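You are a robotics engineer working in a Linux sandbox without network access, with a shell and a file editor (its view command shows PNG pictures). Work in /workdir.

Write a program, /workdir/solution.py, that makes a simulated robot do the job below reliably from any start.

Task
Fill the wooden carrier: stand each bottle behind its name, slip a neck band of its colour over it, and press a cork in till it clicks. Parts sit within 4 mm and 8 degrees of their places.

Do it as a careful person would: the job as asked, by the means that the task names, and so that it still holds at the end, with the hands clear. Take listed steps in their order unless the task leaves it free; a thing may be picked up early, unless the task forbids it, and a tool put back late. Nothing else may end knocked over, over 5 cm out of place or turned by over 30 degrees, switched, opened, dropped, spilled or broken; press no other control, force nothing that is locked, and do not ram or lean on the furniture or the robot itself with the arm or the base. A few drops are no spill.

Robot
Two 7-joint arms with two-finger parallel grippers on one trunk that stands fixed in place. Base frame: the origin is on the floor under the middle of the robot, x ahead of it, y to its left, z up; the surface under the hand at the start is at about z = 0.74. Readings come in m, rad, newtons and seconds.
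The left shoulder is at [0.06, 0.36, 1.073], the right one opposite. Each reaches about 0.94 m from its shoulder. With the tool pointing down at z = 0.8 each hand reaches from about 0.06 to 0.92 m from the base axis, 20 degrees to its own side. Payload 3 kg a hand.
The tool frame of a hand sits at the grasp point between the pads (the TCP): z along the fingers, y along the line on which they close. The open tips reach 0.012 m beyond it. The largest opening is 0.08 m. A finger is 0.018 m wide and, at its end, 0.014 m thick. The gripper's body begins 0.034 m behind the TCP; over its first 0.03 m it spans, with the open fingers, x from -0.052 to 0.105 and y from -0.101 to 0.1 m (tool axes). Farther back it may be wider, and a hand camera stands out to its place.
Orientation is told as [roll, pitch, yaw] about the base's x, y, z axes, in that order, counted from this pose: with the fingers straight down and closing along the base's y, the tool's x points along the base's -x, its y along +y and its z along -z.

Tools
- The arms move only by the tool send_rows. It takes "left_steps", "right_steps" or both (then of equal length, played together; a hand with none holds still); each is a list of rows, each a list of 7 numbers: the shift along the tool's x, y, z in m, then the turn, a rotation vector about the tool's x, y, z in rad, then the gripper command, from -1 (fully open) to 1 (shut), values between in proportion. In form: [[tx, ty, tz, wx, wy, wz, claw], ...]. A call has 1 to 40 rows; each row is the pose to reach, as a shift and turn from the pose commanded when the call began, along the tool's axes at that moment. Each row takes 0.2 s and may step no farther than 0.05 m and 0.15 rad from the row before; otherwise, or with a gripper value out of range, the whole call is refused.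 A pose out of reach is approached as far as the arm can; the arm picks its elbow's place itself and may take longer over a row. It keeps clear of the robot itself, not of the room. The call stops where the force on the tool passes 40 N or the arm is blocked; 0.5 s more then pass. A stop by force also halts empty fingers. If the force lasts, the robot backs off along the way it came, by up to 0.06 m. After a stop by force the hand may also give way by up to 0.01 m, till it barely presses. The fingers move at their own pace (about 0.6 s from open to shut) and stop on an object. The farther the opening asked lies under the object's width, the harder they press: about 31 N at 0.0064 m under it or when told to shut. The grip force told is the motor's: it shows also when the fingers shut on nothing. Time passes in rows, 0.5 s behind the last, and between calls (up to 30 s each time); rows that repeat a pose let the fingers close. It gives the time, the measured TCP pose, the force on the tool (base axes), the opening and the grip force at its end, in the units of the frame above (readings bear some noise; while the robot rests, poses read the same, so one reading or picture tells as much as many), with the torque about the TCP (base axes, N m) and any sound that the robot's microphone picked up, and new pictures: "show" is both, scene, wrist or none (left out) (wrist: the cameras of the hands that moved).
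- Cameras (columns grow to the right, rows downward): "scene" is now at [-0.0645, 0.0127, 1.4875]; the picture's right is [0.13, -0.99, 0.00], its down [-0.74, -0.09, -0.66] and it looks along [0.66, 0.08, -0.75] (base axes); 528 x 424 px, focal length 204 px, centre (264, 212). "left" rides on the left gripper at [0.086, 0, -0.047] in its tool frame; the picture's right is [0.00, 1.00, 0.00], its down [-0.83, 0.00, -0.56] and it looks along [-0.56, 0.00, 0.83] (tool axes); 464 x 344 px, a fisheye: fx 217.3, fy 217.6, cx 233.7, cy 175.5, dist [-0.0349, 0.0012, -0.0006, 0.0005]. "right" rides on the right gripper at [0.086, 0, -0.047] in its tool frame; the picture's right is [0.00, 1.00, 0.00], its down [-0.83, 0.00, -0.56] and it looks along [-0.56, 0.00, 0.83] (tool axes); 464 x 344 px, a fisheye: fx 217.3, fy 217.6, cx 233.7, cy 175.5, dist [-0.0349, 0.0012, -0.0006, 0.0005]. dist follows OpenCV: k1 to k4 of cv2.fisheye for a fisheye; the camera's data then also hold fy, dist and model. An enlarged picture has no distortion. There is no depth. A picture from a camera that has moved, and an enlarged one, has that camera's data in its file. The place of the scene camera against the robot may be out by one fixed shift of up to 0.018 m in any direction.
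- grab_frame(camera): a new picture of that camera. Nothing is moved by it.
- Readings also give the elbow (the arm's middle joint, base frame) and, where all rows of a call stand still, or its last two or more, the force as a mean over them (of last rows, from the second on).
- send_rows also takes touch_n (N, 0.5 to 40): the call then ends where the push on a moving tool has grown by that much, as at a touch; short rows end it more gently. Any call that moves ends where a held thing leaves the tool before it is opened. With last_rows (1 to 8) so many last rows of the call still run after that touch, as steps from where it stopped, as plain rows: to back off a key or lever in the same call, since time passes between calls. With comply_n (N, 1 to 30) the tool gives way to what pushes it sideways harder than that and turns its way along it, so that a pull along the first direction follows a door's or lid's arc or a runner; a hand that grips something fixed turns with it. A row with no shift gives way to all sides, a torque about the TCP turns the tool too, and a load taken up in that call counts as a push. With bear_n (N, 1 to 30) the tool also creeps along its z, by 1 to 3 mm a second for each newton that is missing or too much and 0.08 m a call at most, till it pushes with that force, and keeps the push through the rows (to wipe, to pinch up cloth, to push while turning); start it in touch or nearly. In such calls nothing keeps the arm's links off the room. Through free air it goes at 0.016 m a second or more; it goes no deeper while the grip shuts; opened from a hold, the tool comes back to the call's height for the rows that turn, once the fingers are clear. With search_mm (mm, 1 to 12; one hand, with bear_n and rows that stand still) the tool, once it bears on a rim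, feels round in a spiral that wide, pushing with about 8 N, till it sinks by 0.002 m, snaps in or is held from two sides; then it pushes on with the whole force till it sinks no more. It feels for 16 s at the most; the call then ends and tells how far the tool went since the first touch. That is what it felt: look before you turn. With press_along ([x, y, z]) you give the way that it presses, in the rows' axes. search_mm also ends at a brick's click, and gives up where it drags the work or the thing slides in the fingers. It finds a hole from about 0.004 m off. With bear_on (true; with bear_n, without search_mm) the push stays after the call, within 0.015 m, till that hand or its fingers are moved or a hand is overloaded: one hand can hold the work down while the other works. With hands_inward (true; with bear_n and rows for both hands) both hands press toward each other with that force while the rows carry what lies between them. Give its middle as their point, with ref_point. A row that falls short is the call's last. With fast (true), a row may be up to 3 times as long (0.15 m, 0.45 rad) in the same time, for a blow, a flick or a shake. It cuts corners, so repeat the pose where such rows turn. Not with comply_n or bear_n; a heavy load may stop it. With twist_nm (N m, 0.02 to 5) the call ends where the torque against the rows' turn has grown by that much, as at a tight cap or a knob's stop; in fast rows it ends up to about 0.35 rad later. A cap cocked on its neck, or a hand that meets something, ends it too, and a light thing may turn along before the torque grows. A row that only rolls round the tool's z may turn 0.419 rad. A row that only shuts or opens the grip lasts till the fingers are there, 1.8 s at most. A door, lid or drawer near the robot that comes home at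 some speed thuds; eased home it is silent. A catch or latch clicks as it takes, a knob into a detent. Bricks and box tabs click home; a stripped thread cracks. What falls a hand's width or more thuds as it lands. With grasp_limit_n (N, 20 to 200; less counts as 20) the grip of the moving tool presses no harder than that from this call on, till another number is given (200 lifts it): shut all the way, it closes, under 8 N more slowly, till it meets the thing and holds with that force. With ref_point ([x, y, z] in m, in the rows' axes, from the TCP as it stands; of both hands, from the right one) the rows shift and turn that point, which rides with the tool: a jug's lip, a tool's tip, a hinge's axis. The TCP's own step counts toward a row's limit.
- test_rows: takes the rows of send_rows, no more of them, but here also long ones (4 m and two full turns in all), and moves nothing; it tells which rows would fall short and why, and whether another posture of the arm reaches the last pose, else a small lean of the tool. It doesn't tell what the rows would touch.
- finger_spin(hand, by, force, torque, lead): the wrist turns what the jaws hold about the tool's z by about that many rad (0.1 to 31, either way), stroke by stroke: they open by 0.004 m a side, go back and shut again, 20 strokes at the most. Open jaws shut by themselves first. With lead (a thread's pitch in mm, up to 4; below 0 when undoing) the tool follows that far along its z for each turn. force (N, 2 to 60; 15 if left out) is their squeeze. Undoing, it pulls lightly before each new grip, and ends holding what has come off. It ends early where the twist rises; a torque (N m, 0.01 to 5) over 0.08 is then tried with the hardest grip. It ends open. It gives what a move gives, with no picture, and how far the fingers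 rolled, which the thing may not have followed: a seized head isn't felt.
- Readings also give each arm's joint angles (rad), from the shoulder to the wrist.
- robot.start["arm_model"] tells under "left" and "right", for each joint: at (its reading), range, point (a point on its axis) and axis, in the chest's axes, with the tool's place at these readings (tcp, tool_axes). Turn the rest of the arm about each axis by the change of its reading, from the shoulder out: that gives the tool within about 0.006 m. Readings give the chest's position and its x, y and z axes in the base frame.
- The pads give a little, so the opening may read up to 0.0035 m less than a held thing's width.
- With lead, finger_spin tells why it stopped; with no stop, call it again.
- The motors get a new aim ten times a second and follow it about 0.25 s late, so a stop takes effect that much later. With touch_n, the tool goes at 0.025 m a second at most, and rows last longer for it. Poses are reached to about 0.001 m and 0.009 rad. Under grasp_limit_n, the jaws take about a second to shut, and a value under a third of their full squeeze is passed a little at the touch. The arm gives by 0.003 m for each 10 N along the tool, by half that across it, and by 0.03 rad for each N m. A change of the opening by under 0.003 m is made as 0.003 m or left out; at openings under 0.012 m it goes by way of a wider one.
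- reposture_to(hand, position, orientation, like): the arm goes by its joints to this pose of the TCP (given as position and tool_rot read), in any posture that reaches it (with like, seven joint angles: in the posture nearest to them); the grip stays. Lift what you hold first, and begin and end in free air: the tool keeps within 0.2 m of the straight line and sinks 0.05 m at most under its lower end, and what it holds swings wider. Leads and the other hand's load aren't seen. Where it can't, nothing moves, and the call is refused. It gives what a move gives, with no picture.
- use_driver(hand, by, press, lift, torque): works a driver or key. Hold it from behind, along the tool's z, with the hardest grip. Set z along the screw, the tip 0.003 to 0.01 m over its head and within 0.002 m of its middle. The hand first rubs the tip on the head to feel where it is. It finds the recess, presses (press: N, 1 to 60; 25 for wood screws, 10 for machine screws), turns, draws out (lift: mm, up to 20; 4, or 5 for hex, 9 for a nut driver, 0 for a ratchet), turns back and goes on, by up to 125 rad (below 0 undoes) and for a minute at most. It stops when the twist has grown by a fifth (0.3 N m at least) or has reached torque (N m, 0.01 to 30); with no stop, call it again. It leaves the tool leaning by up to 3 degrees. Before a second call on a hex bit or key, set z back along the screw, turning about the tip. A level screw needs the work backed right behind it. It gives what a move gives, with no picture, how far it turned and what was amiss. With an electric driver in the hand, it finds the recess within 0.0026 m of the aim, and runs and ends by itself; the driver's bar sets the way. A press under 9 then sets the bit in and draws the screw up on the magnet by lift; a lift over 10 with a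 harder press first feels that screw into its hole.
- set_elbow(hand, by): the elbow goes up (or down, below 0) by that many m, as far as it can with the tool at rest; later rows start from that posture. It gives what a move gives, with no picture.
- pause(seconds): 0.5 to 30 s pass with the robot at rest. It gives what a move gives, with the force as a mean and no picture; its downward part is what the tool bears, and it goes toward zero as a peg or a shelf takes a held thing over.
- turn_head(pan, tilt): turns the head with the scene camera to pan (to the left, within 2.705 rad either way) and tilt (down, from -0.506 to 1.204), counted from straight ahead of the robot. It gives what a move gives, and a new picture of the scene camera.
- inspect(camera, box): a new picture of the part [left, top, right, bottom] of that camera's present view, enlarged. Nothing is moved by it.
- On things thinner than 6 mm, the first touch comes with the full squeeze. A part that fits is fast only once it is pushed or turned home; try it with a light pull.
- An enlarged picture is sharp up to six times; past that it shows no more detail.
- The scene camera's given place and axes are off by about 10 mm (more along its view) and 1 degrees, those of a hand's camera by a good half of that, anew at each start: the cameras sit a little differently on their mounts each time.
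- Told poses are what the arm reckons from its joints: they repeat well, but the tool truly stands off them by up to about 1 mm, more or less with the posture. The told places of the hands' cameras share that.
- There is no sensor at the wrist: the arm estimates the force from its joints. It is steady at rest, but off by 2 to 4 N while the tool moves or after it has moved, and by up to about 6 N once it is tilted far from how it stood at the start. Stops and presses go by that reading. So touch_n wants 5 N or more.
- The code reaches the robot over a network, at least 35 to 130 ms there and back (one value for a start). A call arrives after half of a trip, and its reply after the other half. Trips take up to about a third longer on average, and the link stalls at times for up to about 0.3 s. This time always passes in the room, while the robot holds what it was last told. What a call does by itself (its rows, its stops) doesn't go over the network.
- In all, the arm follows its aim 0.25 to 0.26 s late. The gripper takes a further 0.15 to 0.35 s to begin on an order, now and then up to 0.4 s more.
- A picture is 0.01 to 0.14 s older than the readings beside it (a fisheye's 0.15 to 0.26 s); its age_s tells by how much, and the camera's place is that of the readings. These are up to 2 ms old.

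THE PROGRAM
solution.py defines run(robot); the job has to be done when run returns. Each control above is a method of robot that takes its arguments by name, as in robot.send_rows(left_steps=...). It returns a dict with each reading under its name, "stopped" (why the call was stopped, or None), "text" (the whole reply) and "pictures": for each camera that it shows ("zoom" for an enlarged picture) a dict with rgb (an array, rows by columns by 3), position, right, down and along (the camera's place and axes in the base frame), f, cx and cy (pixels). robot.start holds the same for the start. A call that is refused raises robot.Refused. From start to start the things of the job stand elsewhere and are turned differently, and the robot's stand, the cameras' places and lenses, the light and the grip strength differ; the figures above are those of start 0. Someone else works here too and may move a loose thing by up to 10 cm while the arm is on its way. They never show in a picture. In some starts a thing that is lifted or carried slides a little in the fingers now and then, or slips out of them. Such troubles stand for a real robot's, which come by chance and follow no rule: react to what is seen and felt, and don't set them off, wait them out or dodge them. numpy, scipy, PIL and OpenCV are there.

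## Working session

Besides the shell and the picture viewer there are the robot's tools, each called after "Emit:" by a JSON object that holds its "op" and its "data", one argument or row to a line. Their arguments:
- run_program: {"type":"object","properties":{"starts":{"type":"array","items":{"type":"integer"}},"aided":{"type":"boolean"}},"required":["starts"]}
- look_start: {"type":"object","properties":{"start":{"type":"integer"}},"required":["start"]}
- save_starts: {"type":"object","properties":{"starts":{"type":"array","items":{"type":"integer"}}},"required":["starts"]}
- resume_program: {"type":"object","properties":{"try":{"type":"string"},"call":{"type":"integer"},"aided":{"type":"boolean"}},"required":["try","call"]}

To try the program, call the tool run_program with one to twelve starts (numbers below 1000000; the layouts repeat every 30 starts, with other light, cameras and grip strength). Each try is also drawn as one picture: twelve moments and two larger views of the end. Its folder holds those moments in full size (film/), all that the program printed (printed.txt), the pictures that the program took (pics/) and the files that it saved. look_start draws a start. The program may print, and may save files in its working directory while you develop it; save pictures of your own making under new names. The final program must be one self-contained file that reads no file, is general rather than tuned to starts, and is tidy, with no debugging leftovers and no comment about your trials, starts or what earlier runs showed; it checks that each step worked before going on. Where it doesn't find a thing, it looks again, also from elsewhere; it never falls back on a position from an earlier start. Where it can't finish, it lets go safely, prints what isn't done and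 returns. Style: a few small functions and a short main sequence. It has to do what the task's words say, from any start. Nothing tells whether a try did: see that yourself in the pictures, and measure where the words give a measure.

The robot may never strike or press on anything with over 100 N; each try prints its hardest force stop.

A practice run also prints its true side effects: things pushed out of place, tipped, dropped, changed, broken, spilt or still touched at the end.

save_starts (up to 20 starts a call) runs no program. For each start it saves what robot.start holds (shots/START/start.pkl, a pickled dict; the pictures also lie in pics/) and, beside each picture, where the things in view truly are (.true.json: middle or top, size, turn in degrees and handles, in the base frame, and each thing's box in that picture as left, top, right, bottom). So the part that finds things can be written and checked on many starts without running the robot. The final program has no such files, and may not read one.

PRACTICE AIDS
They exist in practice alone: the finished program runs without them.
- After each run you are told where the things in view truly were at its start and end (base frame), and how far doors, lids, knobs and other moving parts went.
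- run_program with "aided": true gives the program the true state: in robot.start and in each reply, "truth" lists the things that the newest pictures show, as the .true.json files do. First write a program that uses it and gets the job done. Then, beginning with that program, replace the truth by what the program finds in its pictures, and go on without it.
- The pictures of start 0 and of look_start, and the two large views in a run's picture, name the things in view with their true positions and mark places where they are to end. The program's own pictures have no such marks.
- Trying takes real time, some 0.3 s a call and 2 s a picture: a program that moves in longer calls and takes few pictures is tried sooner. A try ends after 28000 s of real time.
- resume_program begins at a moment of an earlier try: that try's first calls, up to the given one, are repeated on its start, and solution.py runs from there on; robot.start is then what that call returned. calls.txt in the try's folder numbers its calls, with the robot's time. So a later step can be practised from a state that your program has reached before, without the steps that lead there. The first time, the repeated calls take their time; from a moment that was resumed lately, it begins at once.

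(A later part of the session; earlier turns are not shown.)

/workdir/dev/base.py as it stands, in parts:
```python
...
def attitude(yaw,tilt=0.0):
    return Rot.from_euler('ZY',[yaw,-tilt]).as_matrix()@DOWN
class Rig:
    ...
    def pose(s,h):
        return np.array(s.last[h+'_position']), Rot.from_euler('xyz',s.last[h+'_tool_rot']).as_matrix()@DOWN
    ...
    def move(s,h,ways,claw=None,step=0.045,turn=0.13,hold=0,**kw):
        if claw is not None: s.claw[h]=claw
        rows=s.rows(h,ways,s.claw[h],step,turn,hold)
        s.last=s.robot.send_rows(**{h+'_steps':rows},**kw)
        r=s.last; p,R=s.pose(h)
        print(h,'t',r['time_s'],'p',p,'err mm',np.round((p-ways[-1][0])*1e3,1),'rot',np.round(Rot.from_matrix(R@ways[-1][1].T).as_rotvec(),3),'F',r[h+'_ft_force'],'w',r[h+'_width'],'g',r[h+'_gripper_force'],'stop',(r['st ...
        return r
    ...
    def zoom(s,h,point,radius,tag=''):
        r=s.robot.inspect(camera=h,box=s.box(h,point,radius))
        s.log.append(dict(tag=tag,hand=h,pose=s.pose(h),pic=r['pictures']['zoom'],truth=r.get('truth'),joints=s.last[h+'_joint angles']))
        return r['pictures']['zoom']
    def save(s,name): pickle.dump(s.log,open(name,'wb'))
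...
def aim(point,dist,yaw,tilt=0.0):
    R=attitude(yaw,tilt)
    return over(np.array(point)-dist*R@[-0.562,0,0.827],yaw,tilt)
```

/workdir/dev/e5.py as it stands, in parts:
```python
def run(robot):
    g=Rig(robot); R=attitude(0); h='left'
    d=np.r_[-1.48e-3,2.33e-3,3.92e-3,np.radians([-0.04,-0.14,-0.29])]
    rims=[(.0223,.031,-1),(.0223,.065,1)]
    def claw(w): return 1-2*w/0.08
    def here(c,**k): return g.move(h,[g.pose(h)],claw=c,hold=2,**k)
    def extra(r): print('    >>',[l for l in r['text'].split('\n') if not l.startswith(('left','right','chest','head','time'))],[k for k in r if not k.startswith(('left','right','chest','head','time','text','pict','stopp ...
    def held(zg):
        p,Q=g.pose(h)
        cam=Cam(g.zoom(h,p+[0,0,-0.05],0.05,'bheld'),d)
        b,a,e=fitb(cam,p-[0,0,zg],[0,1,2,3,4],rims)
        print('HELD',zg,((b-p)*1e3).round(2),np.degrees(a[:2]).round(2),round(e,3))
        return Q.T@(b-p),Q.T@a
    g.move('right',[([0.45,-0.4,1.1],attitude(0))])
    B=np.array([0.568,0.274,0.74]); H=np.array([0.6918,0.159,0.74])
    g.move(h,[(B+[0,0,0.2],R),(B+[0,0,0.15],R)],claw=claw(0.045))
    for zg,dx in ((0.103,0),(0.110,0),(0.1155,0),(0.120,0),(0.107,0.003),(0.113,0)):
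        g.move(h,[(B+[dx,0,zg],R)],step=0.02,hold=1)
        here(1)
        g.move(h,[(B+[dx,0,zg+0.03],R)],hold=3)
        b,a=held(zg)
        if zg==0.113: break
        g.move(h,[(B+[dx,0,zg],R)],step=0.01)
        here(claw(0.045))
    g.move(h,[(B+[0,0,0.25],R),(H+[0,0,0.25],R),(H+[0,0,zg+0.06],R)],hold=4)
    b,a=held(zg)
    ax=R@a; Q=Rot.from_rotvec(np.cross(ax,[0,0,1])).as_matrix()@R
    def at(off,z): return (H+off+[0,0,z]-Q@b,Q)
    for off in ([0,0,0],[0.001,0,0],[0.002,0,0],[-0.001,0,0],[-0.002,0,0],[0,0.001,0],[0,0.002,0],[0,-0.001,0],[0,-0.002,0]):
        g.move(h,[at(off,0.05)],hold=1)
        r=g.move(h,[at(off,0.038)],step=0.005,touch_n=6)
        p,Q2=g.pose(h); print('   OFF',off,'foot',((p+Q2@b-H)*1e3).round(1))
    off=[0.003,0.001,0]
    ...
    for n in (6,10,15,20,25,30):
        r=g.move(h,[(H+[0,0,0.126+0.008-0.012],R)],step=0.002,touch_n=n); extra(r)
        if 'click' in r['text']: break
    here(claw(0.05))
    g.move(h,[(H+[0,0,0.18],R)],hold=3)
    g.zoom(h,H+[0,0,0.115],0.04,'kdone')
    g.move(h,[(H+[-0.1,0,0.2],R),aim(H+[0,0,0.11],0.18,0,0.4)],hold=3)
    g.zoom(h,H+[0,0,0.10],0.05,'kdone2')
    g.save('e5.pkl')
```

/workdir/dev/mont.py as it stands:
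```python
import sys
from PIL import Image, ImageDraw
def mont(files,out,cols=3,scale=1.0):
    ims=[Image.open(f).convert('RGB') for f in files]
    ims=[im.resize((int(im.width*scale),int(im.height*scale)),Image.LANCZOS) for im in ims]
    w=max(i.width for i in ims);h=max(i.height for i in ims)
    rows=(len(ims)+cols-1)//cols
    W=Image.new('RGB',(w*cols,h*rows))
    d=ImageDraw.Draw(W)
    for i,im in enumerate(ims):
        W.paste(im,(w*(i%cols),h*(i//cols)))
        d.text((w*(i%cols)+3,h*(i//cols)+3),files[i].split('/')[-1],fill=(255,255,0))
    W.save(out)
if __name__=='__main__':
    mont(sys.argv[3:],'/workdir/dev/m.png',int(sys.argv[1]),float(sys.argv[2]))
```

View /workdir/dev/m.png

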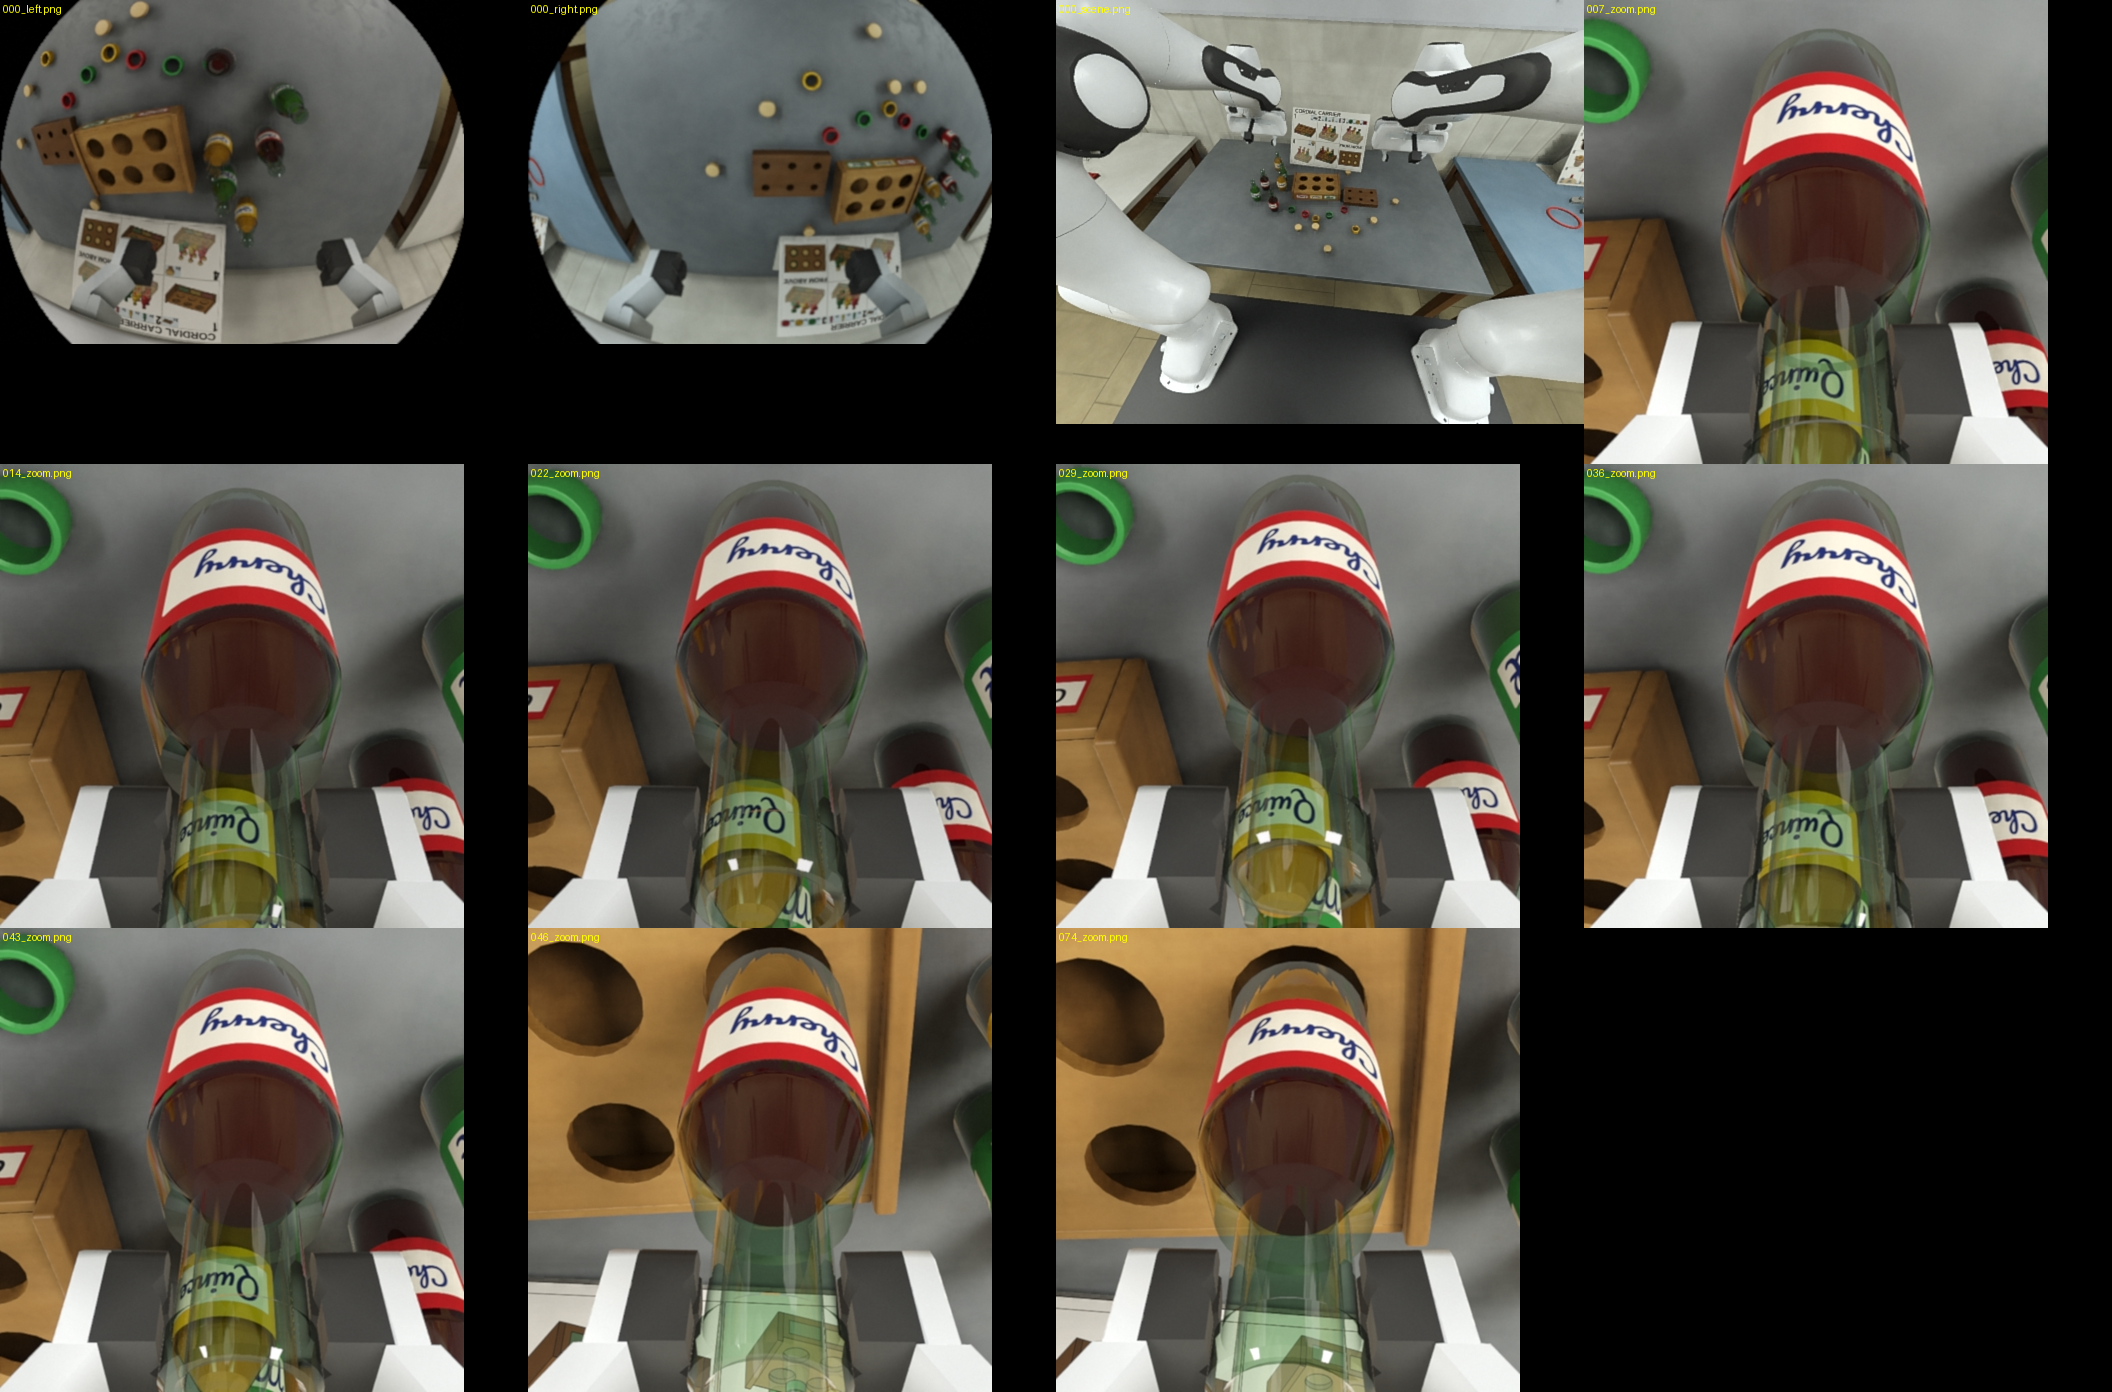

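```bash
cd /workdir && python3 - <<'E'
s=open('dev/e5.py').read()
a=s.index("    for zg,dx in"); b=s.index("    here(claw(0.045))\n    g.move(h,[(H+[0,0,0.16]")
new='''    zg=0.105
    g.move(h,[(B+[0,0,zg],R)],step=0.02,hold=1)
    here(1)
    g.move(h,[(B+[0,0,0.25],R),(H+[0,0,0.25],R),(H+[0,0,zg+0.06],R)],hold=4)
    b,a=held(zg)
    ax=R@a; Q=Rot.from_rotvec(np.cross(ax,[0,0,1])).as_matrix()@R
    def at(off,z): return (H+off+[0,0,z]-Q@b,Q)
    g.move(h,[at([0,0,0],0.05)],hold=1)
    r=g.move(h,[at([0,0,0],-0.005)],step=0.005,touch_n=6)
    p,Q2=g.pose(h); print('   foot',((p+Q2@b-H)*1e3).round(1),time.time()-t0)
    if (p+Q2@b-H)[2]>0.02: return
'''
s=s[:a]+new+s[b:]
s=s.replace("def run(robot):","import time\ndef run(robot):\n    t0=time.time()").replace("    g.save('e5.pkl')","    g.save('e5.pkl'); print('REAL',time.time()-t0)")
open('dev/e6.py','w').write(s)
E
cat dev/base.py dev/geo2.py dev/e6.py > solution.py
```

```text
(no output)
```

Emit:
{"op": "run_program", "data": {
  "starts": [0],
  "aided": true
}}

```text
start 0: the program ran to its end; ended at 76 s after 52 calls; force stops 0; side effects: none; picture: runs/009_start0/film.png
truly, at the start (base frame, m): wooden carrier middle [0.732, 0.094, 0.767], turned -85.0 degrees; cherry cordial bottle middle [0.705, 0.353, 0.8], turned -68.0 degrees; neck band middle [0.601, -0.054, 0.748], turned -67.0 degrees; cherry cordial bottle middle [0.568, 0.274, 0.8], turned -106.0 degrees; neck band middle [0.551, 0.127, 0.748], turned -6.0 degrees; quince cordial bottle middle [0.866, 0.32, 0.8], turned -58.0 degrees; neck band middle [0.528, 0.075, 0.748], turned -86.0 degrees; quince cordial bottle middle [0.713, 0.269, 0.8], turned -79.0 degrees; neck band middle [0.49, -0.105, 0.748], turned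 -79.0 degrees; mint cordial bottle middle [0.625, 0.374, 0.8], turned -74.0 degrees; neck band middle [0.572, 0.194, 0.748], turned -71.0 degrees; mint cordial bottle middle [0.783, 0.277, 0.8], turned -103.0 degrees; neck band middle [0.559, 0.015, 0.748], turned -101.0 degrees; cork stopper middle [0.477, 0.07, 0.754], turned -6.0 degrees; cork stopper middle [0.463, 0.143, 0.754], turned 45.0 degrees; cork stopper middle [0.876, -0.067, 0.754], turned 113.0 degrees
truly, at the end (base frame, m): wooden carrier middle [0.732, 0.094, 0.767], turned -85.0 degrees; cherry cordial bottle middle [0.705, 0.353, 0.8], turned -68.0 degrees; neck band middle [0.601, -0.054, 0.748], turned -67.0 degrees; cherry cordial bottle middle [0.693, 0.159, 0.811], turned -105.0 degrees; neck band middle [0.694, 0.158, 0.847], turned -5.0 degrees; quince cordial bottle middle [0.866, 0.32, 0.8], turned -58.0 degrees; neck band middle [0.528, 0.075, 0.748], turned -86.0 degrees; quince cordial bottle middle [0.713, 0.269, 0.8], turned -79.0 degrees; neck band middle [0.49, -0.105, 0.748], turned -79.0 degrees; mint cordial bottle middle [0.625, 0.374, 0.8], turned -74.0 degrees; neck band middle [0.572, 0.194, 0.748], turned -71.0 degrees; mint cordial bottle middle [0.783, 0.277, 0.8], turned -103.0 degrees; neck band middle [0.559, 0.015, 0.748], turned -101.0 degrees; cork stopper middle [0.477, 0.07, 0.754], turned -6.0 degrees; cork stopper middle [0.693, 0.159, 0.87], turned 45.0 degrees; cork stopper middle [0.876, -0.067, 0.754], turned 113.0 degrees
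 0.3] w 0.0282 g 31.2 stop 
left t 58.3 p [0.6921 0.1588 0.8807] err mm [ 0.3 -0.2 18.7] rot [0.005 0.    0.   ] F [-1.5, 0.3, 2.2] w 0.0282 g 31.3 stop stopped in row 15 (left hand): the force on the tool changed by as muc
    >> ["stopped in row 15 (left hand): the force on the tool changed by as much as was asked; the commanded pose now lies on the row's line, as far along as the tool got"] ['truth']
left t 59.9 p [0.6924 0.1587 0.8807] err mm [ 0.6 -0.3 18.7] rot [0.005 0.    0.002] F [-1.2, 0.4, 3.0] w 0.0282 g 31.3 stop stopped in row 5 (left hand): the force on the tool changed by as much
    >> ["stopped in row 5 (left hand): the force on the tool changed by as much as was asked; the commanded pose now lies on the row's line, as far along as the tool got"] ['truth']
left t 61.8 p [0.6929 0.159  0.8805] err mm [ 1.1  0.  18.5] rot [-0.004  0.003  0.002] F [-1.9, 0.1, 4.0] w 0.0282 g 31.0 stop stopped in row 6 (left hand): the force on the tool changed by as much
    >> ["stopped in row 6 (left hand): the force on the tool changed by as much as was asked; the commanded pose now lies on the row's line, as far along as the tool got"] ['truth']
left t 64.0 p [0.6925 0.1588 0.8797] err mm [ 0.7 -0.2 17.7] rot [ 0.005 -0.    -0.007] F [-0.6, -1.3, 3.1] w 0.0282 g 31.0 stop stopped in row 8 (left hand): the force on the tool changed by as much
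    >> ['heard: snap', "stopped in row 8 (left hand): the force on the tool changed by as much as was asked; the commanded pose now lies on the row's line, as far along as the tool got"] ['heard', 'truth']
left t 66.6 p [0.6934 0.1587 0.8785] err mm [ 1.6 -0.3 16.5] rot [-0.004 -0.005  0.001] F [-0.6, 0.2, 2.1] w 0.0282 g 30.7 stop stopped in row 9 (left hand): the force on the tool changed by as much
    >> ["stopped in row 9 (left hand): the force on the tool changed by as much as was asked; the commanded pose now lies on the row's line, as far along as the tool got"] ['truth']
left t 69.0 p [0.6932 0.1589 0.8781] err mm [ 1.4 -0.1 16.1] rot [-0.002 -0.009  0.003] F [-2.3, 2.7, 27.0] w 0.0282 g 30.9 stop 
    >> [] ['truth']
left t 71.4 p [0.694  0.1593 0.8779] err mm [ 0.8  0.4 -0.2] rot [0. 0. 0.] F [-0.8, 0.9, 0.5] w 0.0502 g 0.1 stop 
left t 72.9 p [0.689  0.1588 0.9044] err mm [ -2.8  -0.2 -15.6] rot [ 0.002  0.014 -0.005] F [-1.9, -0.1, 0.1] w 0.0502 g 0.1 stop 
left t 75.6 p [0.6383 0.1583 0.938 ] err mm [ 0.1 -0.7  0.1] rot [0.005 0.004 0.007] F [-1.7, 0.7, 1.4] w 0.0502 g 0.1 stop 
REAL 173.96575593948364
```

```bash
cd /workdir; cut -c1-200 runs/009_start0/printed.txt | head -32;  python3 dev/mont.py 4 1.0 $(ls runs/009_start0/pics/*.png | tail -n +4)
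```

```text
right t 1.6 p [ 0.4502 -0.4003  1.0999] err mm [ 0.2 -0.3 -0.1] rot [ 0.003 -0.002  0.002] F [1.1, 1.2, 0.8] w 0.08 g 0.1 stop 
left t 3.4 p [0.5689 0.2737 0.89  ] err mm [ 0.9 -0.3  0. ] rot [ 0.002  0.002 -0.   ] F [-2.0, 0.7, 0.6] w 0.045 g 0.1 stop 
left t 4.7 p [0.5678 0.2741 0.8448] err mm [-0.2  0.1 -0.2] rot [0.    0.002 0.   ] F [-1.5, 0.0, 0.8] w 0.045 g 0.0 stop 
left t 6.5 p [0.5678 0.2742 0.8449] err mm [0.  0.1 0.1] rot [ 0.    -0.002  0.   ] F [-1.7, 0.2, 0.9] w 0.0219 g 30.4 stop 
left t 9.9 p [0.6915 0.1593 0.9053] err mm [-0.3  0.3  0.3] rot [ 0.    -0.001  0.   ] F [-1.2, 1.1, -1.4] w 0.0218 g 30.5 stop 
HELD 0.105 [   1.      0.15 -106.03] [ 0.36 -0.39] 0.046
left t 11.0 p [0.6901 0.1596 0.8961] err mm [-0.   0.   0.1] rot [-0.    -0.005 -0.   ] F [-1.2, 0.0, 0.1] w 0.0218 g 30.6 stop 
left t 13.9 p [0.6908 0.1597 0.8559] err mm [ 0.7  0.1 14.9] rot [-0.002  0.    -0.   ] F [0.9, 0.5, -1.3] w 0.0218 g 31.3 stop stopped in row 11 (left hand): the force on the tool changed by as muc
   foot [ 0.6 -0.1  9.9] 29.82996439933777
left t 15.4 p [0.6897 0.1593 0.8558] err mm [-1.1 -0.4 -0.1] rot [0. 0. 0.] F [-0.4, 0.0, 0.1] w 0.0448 g 0.0 stop 
left t 16.8 p [0.6923 0.1592 0.9003] err mm [0.5 0.2 0.3] rot [ 0.001  0.002 -0.   ] F [0.6, 0.5, 1.7] w 0.0448 g 0.2 stop 
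left t 20.1 p [0.5505 0.1259 0.79  ] err mm [ 0.  -0.4  0. ] rot [ 0.001  0.002 -0.   ] F [-0.8, 1.3, 0.8] w 0.0498 g 0.2 stop 
left t 21.4 p [0.5506 0.1266 0.7556] err mm [ 0.1  0.3 -0.4] rot [ 0.001  0.002 -0.   ] F [-1.5, 1.4, 0.9] w 0.0498 g 0.0 stop 
left t 23.0 p [0.5511 0.1265 0.7558] err mm [ 0.5 -0.1  0.2] rot [-0.001 -0.004  0.   ] F [-0.6, 0.3, 1.4] w 0.0326 g 30.8 stop 
left t 25.0 p [0.5498 0.1267 0.9295] err mm [-0.7  0.4 -0.5] rot [ 0.    -0.002  0.   ] F [-1.9, 0.4, 0.4] w 0.0326 g 31.2 stop 
left t 27.5 p [0.692  0.1592 0.8972] err mm [0.2 0.2 0.2] rot [ 0.    -0.002  0.   ] F [-0.2, 0.4, 1.1] w 0.0326 g 30.8 stop 
left t 28.5 p [0.6937 0.1587 0.8875] err mm [-0.1 -0.3  0.5] rot [0. 0. 0.] F [-2.5, 0.1, 3.7] w 0.0326 g 30.8 stop 
left t 29.6 p [0.6937 0.1586 0.8873] err mm [-0.1 -0.4 15.3] rot [0. 0. 0.] F [-2.3, 0.0, 2.4] w 0.0326 g 30.6 stop stopped in row 3 (left hand): the force on the tool changed by as much
left t 30.6 p [0.6916 0.1607 0.8874] err mm [-0.2 -0.3  0.4] rot [ 0.    -0.002  0.   ] F [-2.0, -0.2, 1.1] w 0.0326 g 30.8 stop 
left t 32.0 p [0.6913 0.1608 0.8717] err mm [-0.5 -0.2 -0.3] rot [-0.002  0.007  0.   ] F [-1.3, -0.1, 1.6] w 0.0326 g 30.8 stop 
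left t 33.0 p [0.6906 0.1598 0.8869] err mm [ 0.8  0.8 -0.1] rot [ 0.    -0.002  0.   ] F [-0.5, -0.1, 1.0] w 0.0326 g 31.0 stop 
left t 34.2 p [0.6897 0.1587 0.8723] err mm [-0.1 -0.3  0.3] rot [ 0.    -0.002  0.   ] F [-0.7, -1.0, 0.8] w 0.0326 g 31.3 stop 
left t 35.2 p [0.6914 0.1559 0.8872] err mm [-0.4 -0.1  0.2] rot [ 0.    -0.002  0.   ] F [-1.7, 1.0, 1.6] w 0.0326 g 31.2 stop 
left t 36.6 p [0.6918 0.1559 0.8718] err mm [ 0.  -0.1 -0.2] rot [ 0.    -0.002  0.   ] F [-2.0, -0.3, 2.6] w 0.0326 g 31.5 stop 
left t 37.6 p [0.6921 0.1593 0.8865] err mm [ 0.3  0.3 -0.5] rot [-0.002  0.007  0.   ] F [-0.7, 0.6, 1.6] w 0.0326 g 31.0 stop 
left t 38.8 p [0.692  0.1591 0.8724] err mm [0.2 0.1 0.4] rot [ 0.    -0.002  0.   ] F [-1.7, 0.8, 1.9] w 0.0326 g 31.5 stop 
left t 40.4 p [0.6921 0.1588 0.8553] err mm [ 0.3 -0.2 15.3] rot [ 0.    -0.002  0.   ] F [-1.0, 0.2, 1.8] w 0.0326 g 31.3 stop stopped in row 3 (left hand): the force on the tool changed by as much
    >> ["stopped in row 3 (left hand): the force on the tool changed by as much as was asked; the commanded pose now lies on the row's line, as far along as the tool got"] ['truth']
left t 42.0 p [0.6921 0.1588 0.8553] err mm [0. 0. 0.] rot [0. 0. 0.] F [-1.1, 0.3, 1.6] w 0.0496 g 0.1 stop 
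left t 43.4 p [0.6915 0.1588 0.9001] err mm [-0.3 -0.2  0.1] rot [ 0.005  0.002 -0.   ] F [-0.1, 0.6, 2.1] w 0.0496 g 0.0 stop 
left t 46.8 p [0.4626 0.1428 0.8002] err mm [-0.4 -0.2  0.2] rot [-0.004  0.001  0.   ] F [-1.8, 1.4, 1.0] w 0.0496 g 0.1 stop 
left t 48.1 p [0.4634 0.1432 0.7632] err mm [ 0.4  0.2 -0.8] rot [-0.004  0.001  0.   ] F [-2.5, 1.4, 0.8] w 0.0496 g 0.0 stop 
```

View /workdir/dev/m.png

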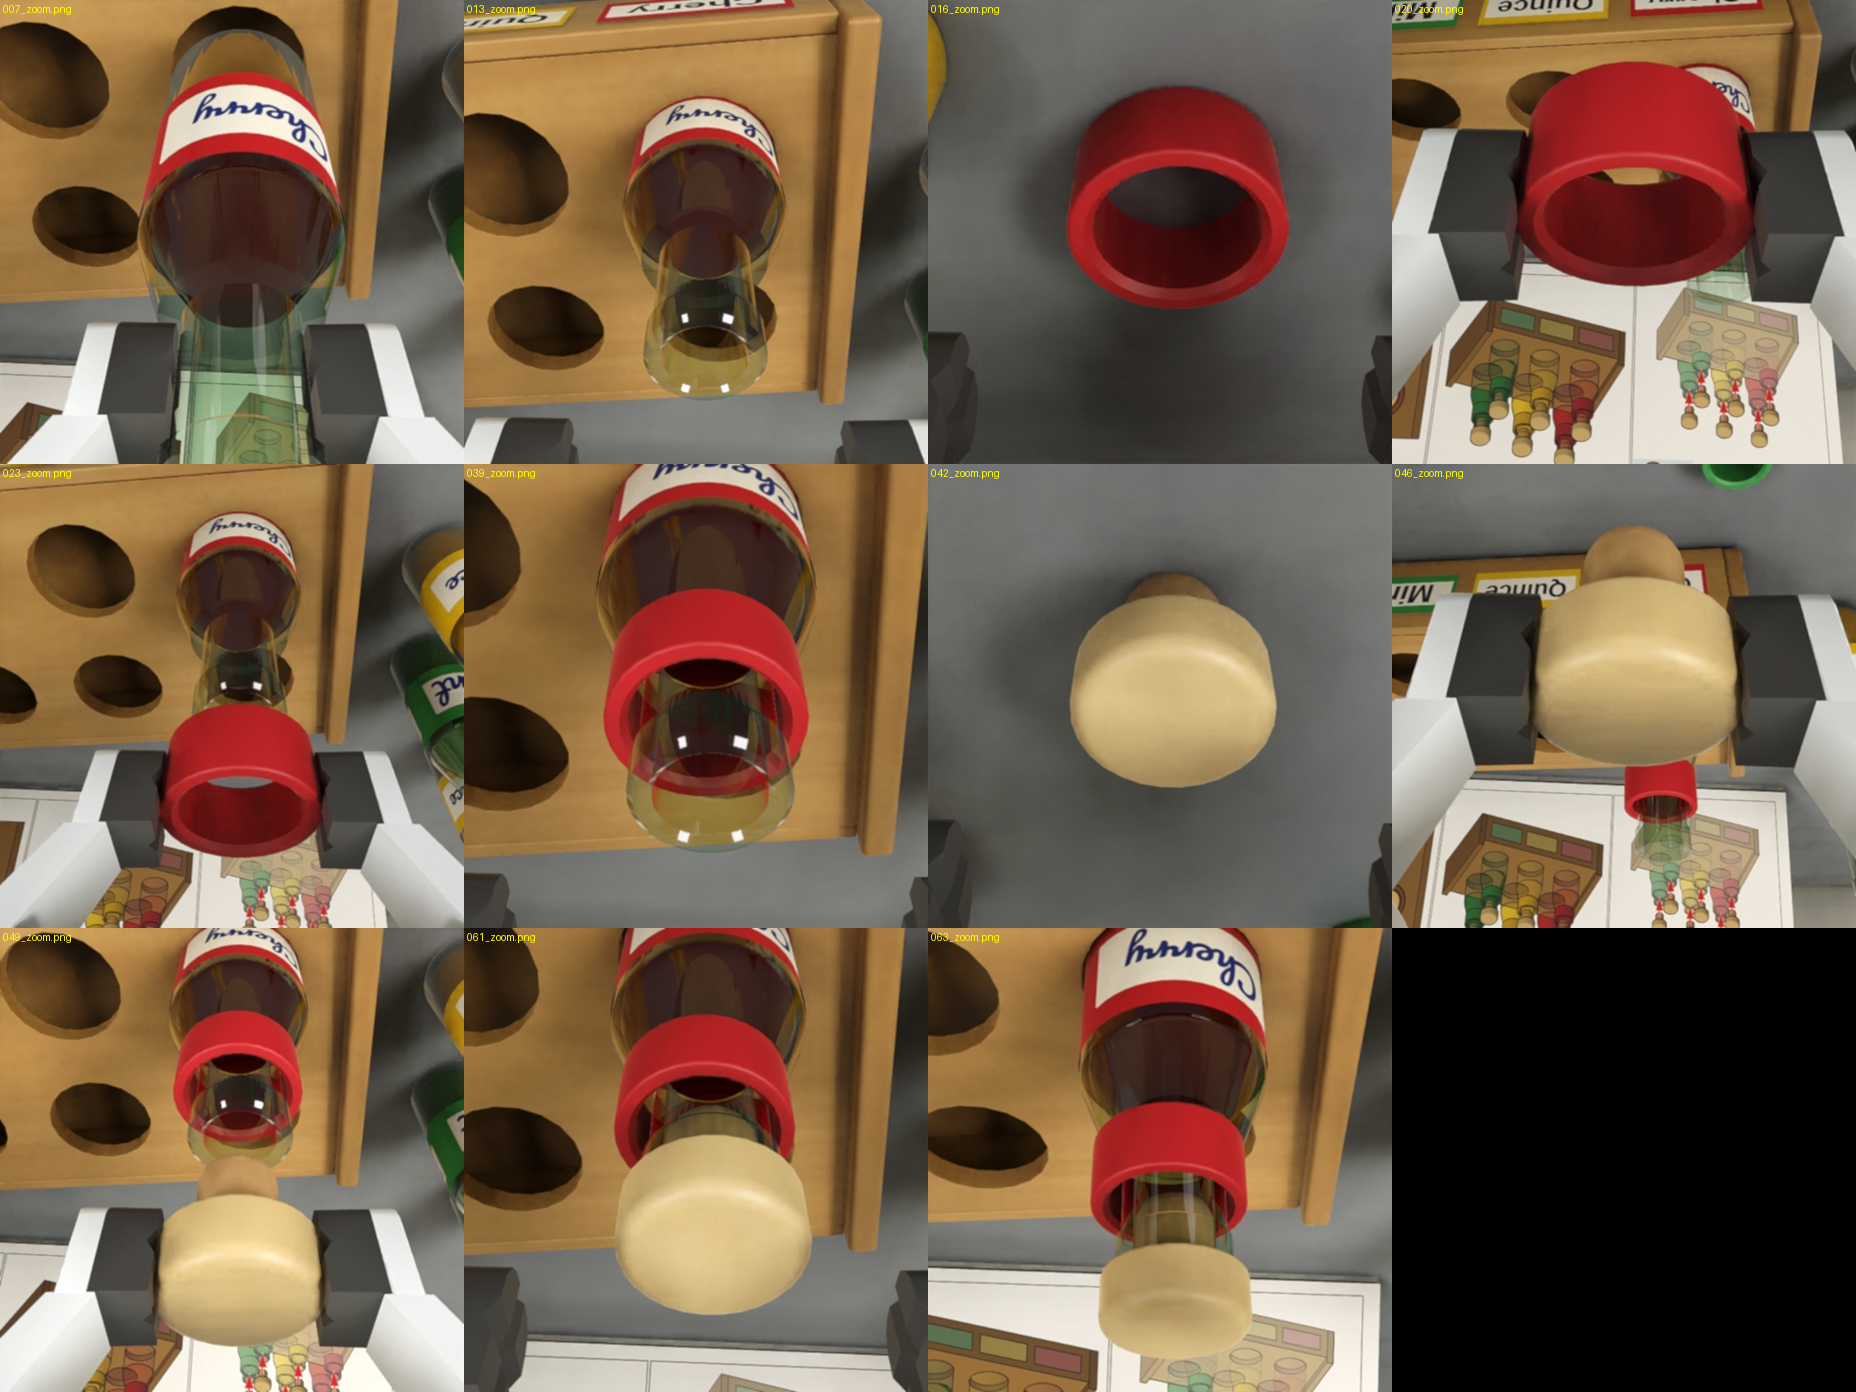

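```bash
cd /workdir && cat > dev/e7.py <<'E'
import time
def run(robot):
    t0=time.time()
    g=Rig(robot)
    C=np.array([t for t in robot.start['truth'] if 'carrier' in t['name']][0]['centre']); C[2]=0.786
    S={'left':np.array([0.06,0.36]),'right':np.array([0.06,-0.36])}
    park={'left':([0.4,0.45,1.1],attitude(0)),'right':([0.4,-0.45,1.1],attitude(0))}
    def az(h,p): return np.arctan2(p[1]-S[h][1],p[0]-S[h][0])
    g.move('right',[park['right']])
    for h in ('left','right'):
        if h=='left':
            P=np.array([0.7,0.1,0.78]); g.move(h,[aim(P,0.45,az(h,P),0.0)],hold=3); g.zoom(h,P,0.27,'first')
        for dy,tilt in ((0.9,0),(0,0.3),(-0.9,0)):
            g.move(h,[aim(C,0.27,az(h,C)+dy,tilt)],hold=3); g.zoom(h,C,0.125,'carrier')
        tiles=[(0.07,0.03),(0.07,0.26),(-0.19,0.26),(-0.19,0.03)] if h=='left' else [(0.07,-0.22),(0.04,-0.42),(-0.19,-0.42),(-0.19,-0.2)]
        for dx,dy in tiles:
            P=np.array([C[0]+dx,C[1]+dy,0.75]); g.move(h,[aim(P,0.45,az(h,P),-0.1)],hold=3); g.zoom(h,P,0.19,'tile')
        if h=='left': g.move(h,[park[h]])
    r=g.move('right',[([0.95,-0.36,1.1],attitude(0))]); print(r['text'][-400:])
    g.move('right',[([0.6,-0.36,1.1],attitude(0))])
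    g.save('e7.pkl'); print('REAL',t0,time.time())
E
cat dev/base.py dev/e7.py > solution.py
```

```text
(no output)
```

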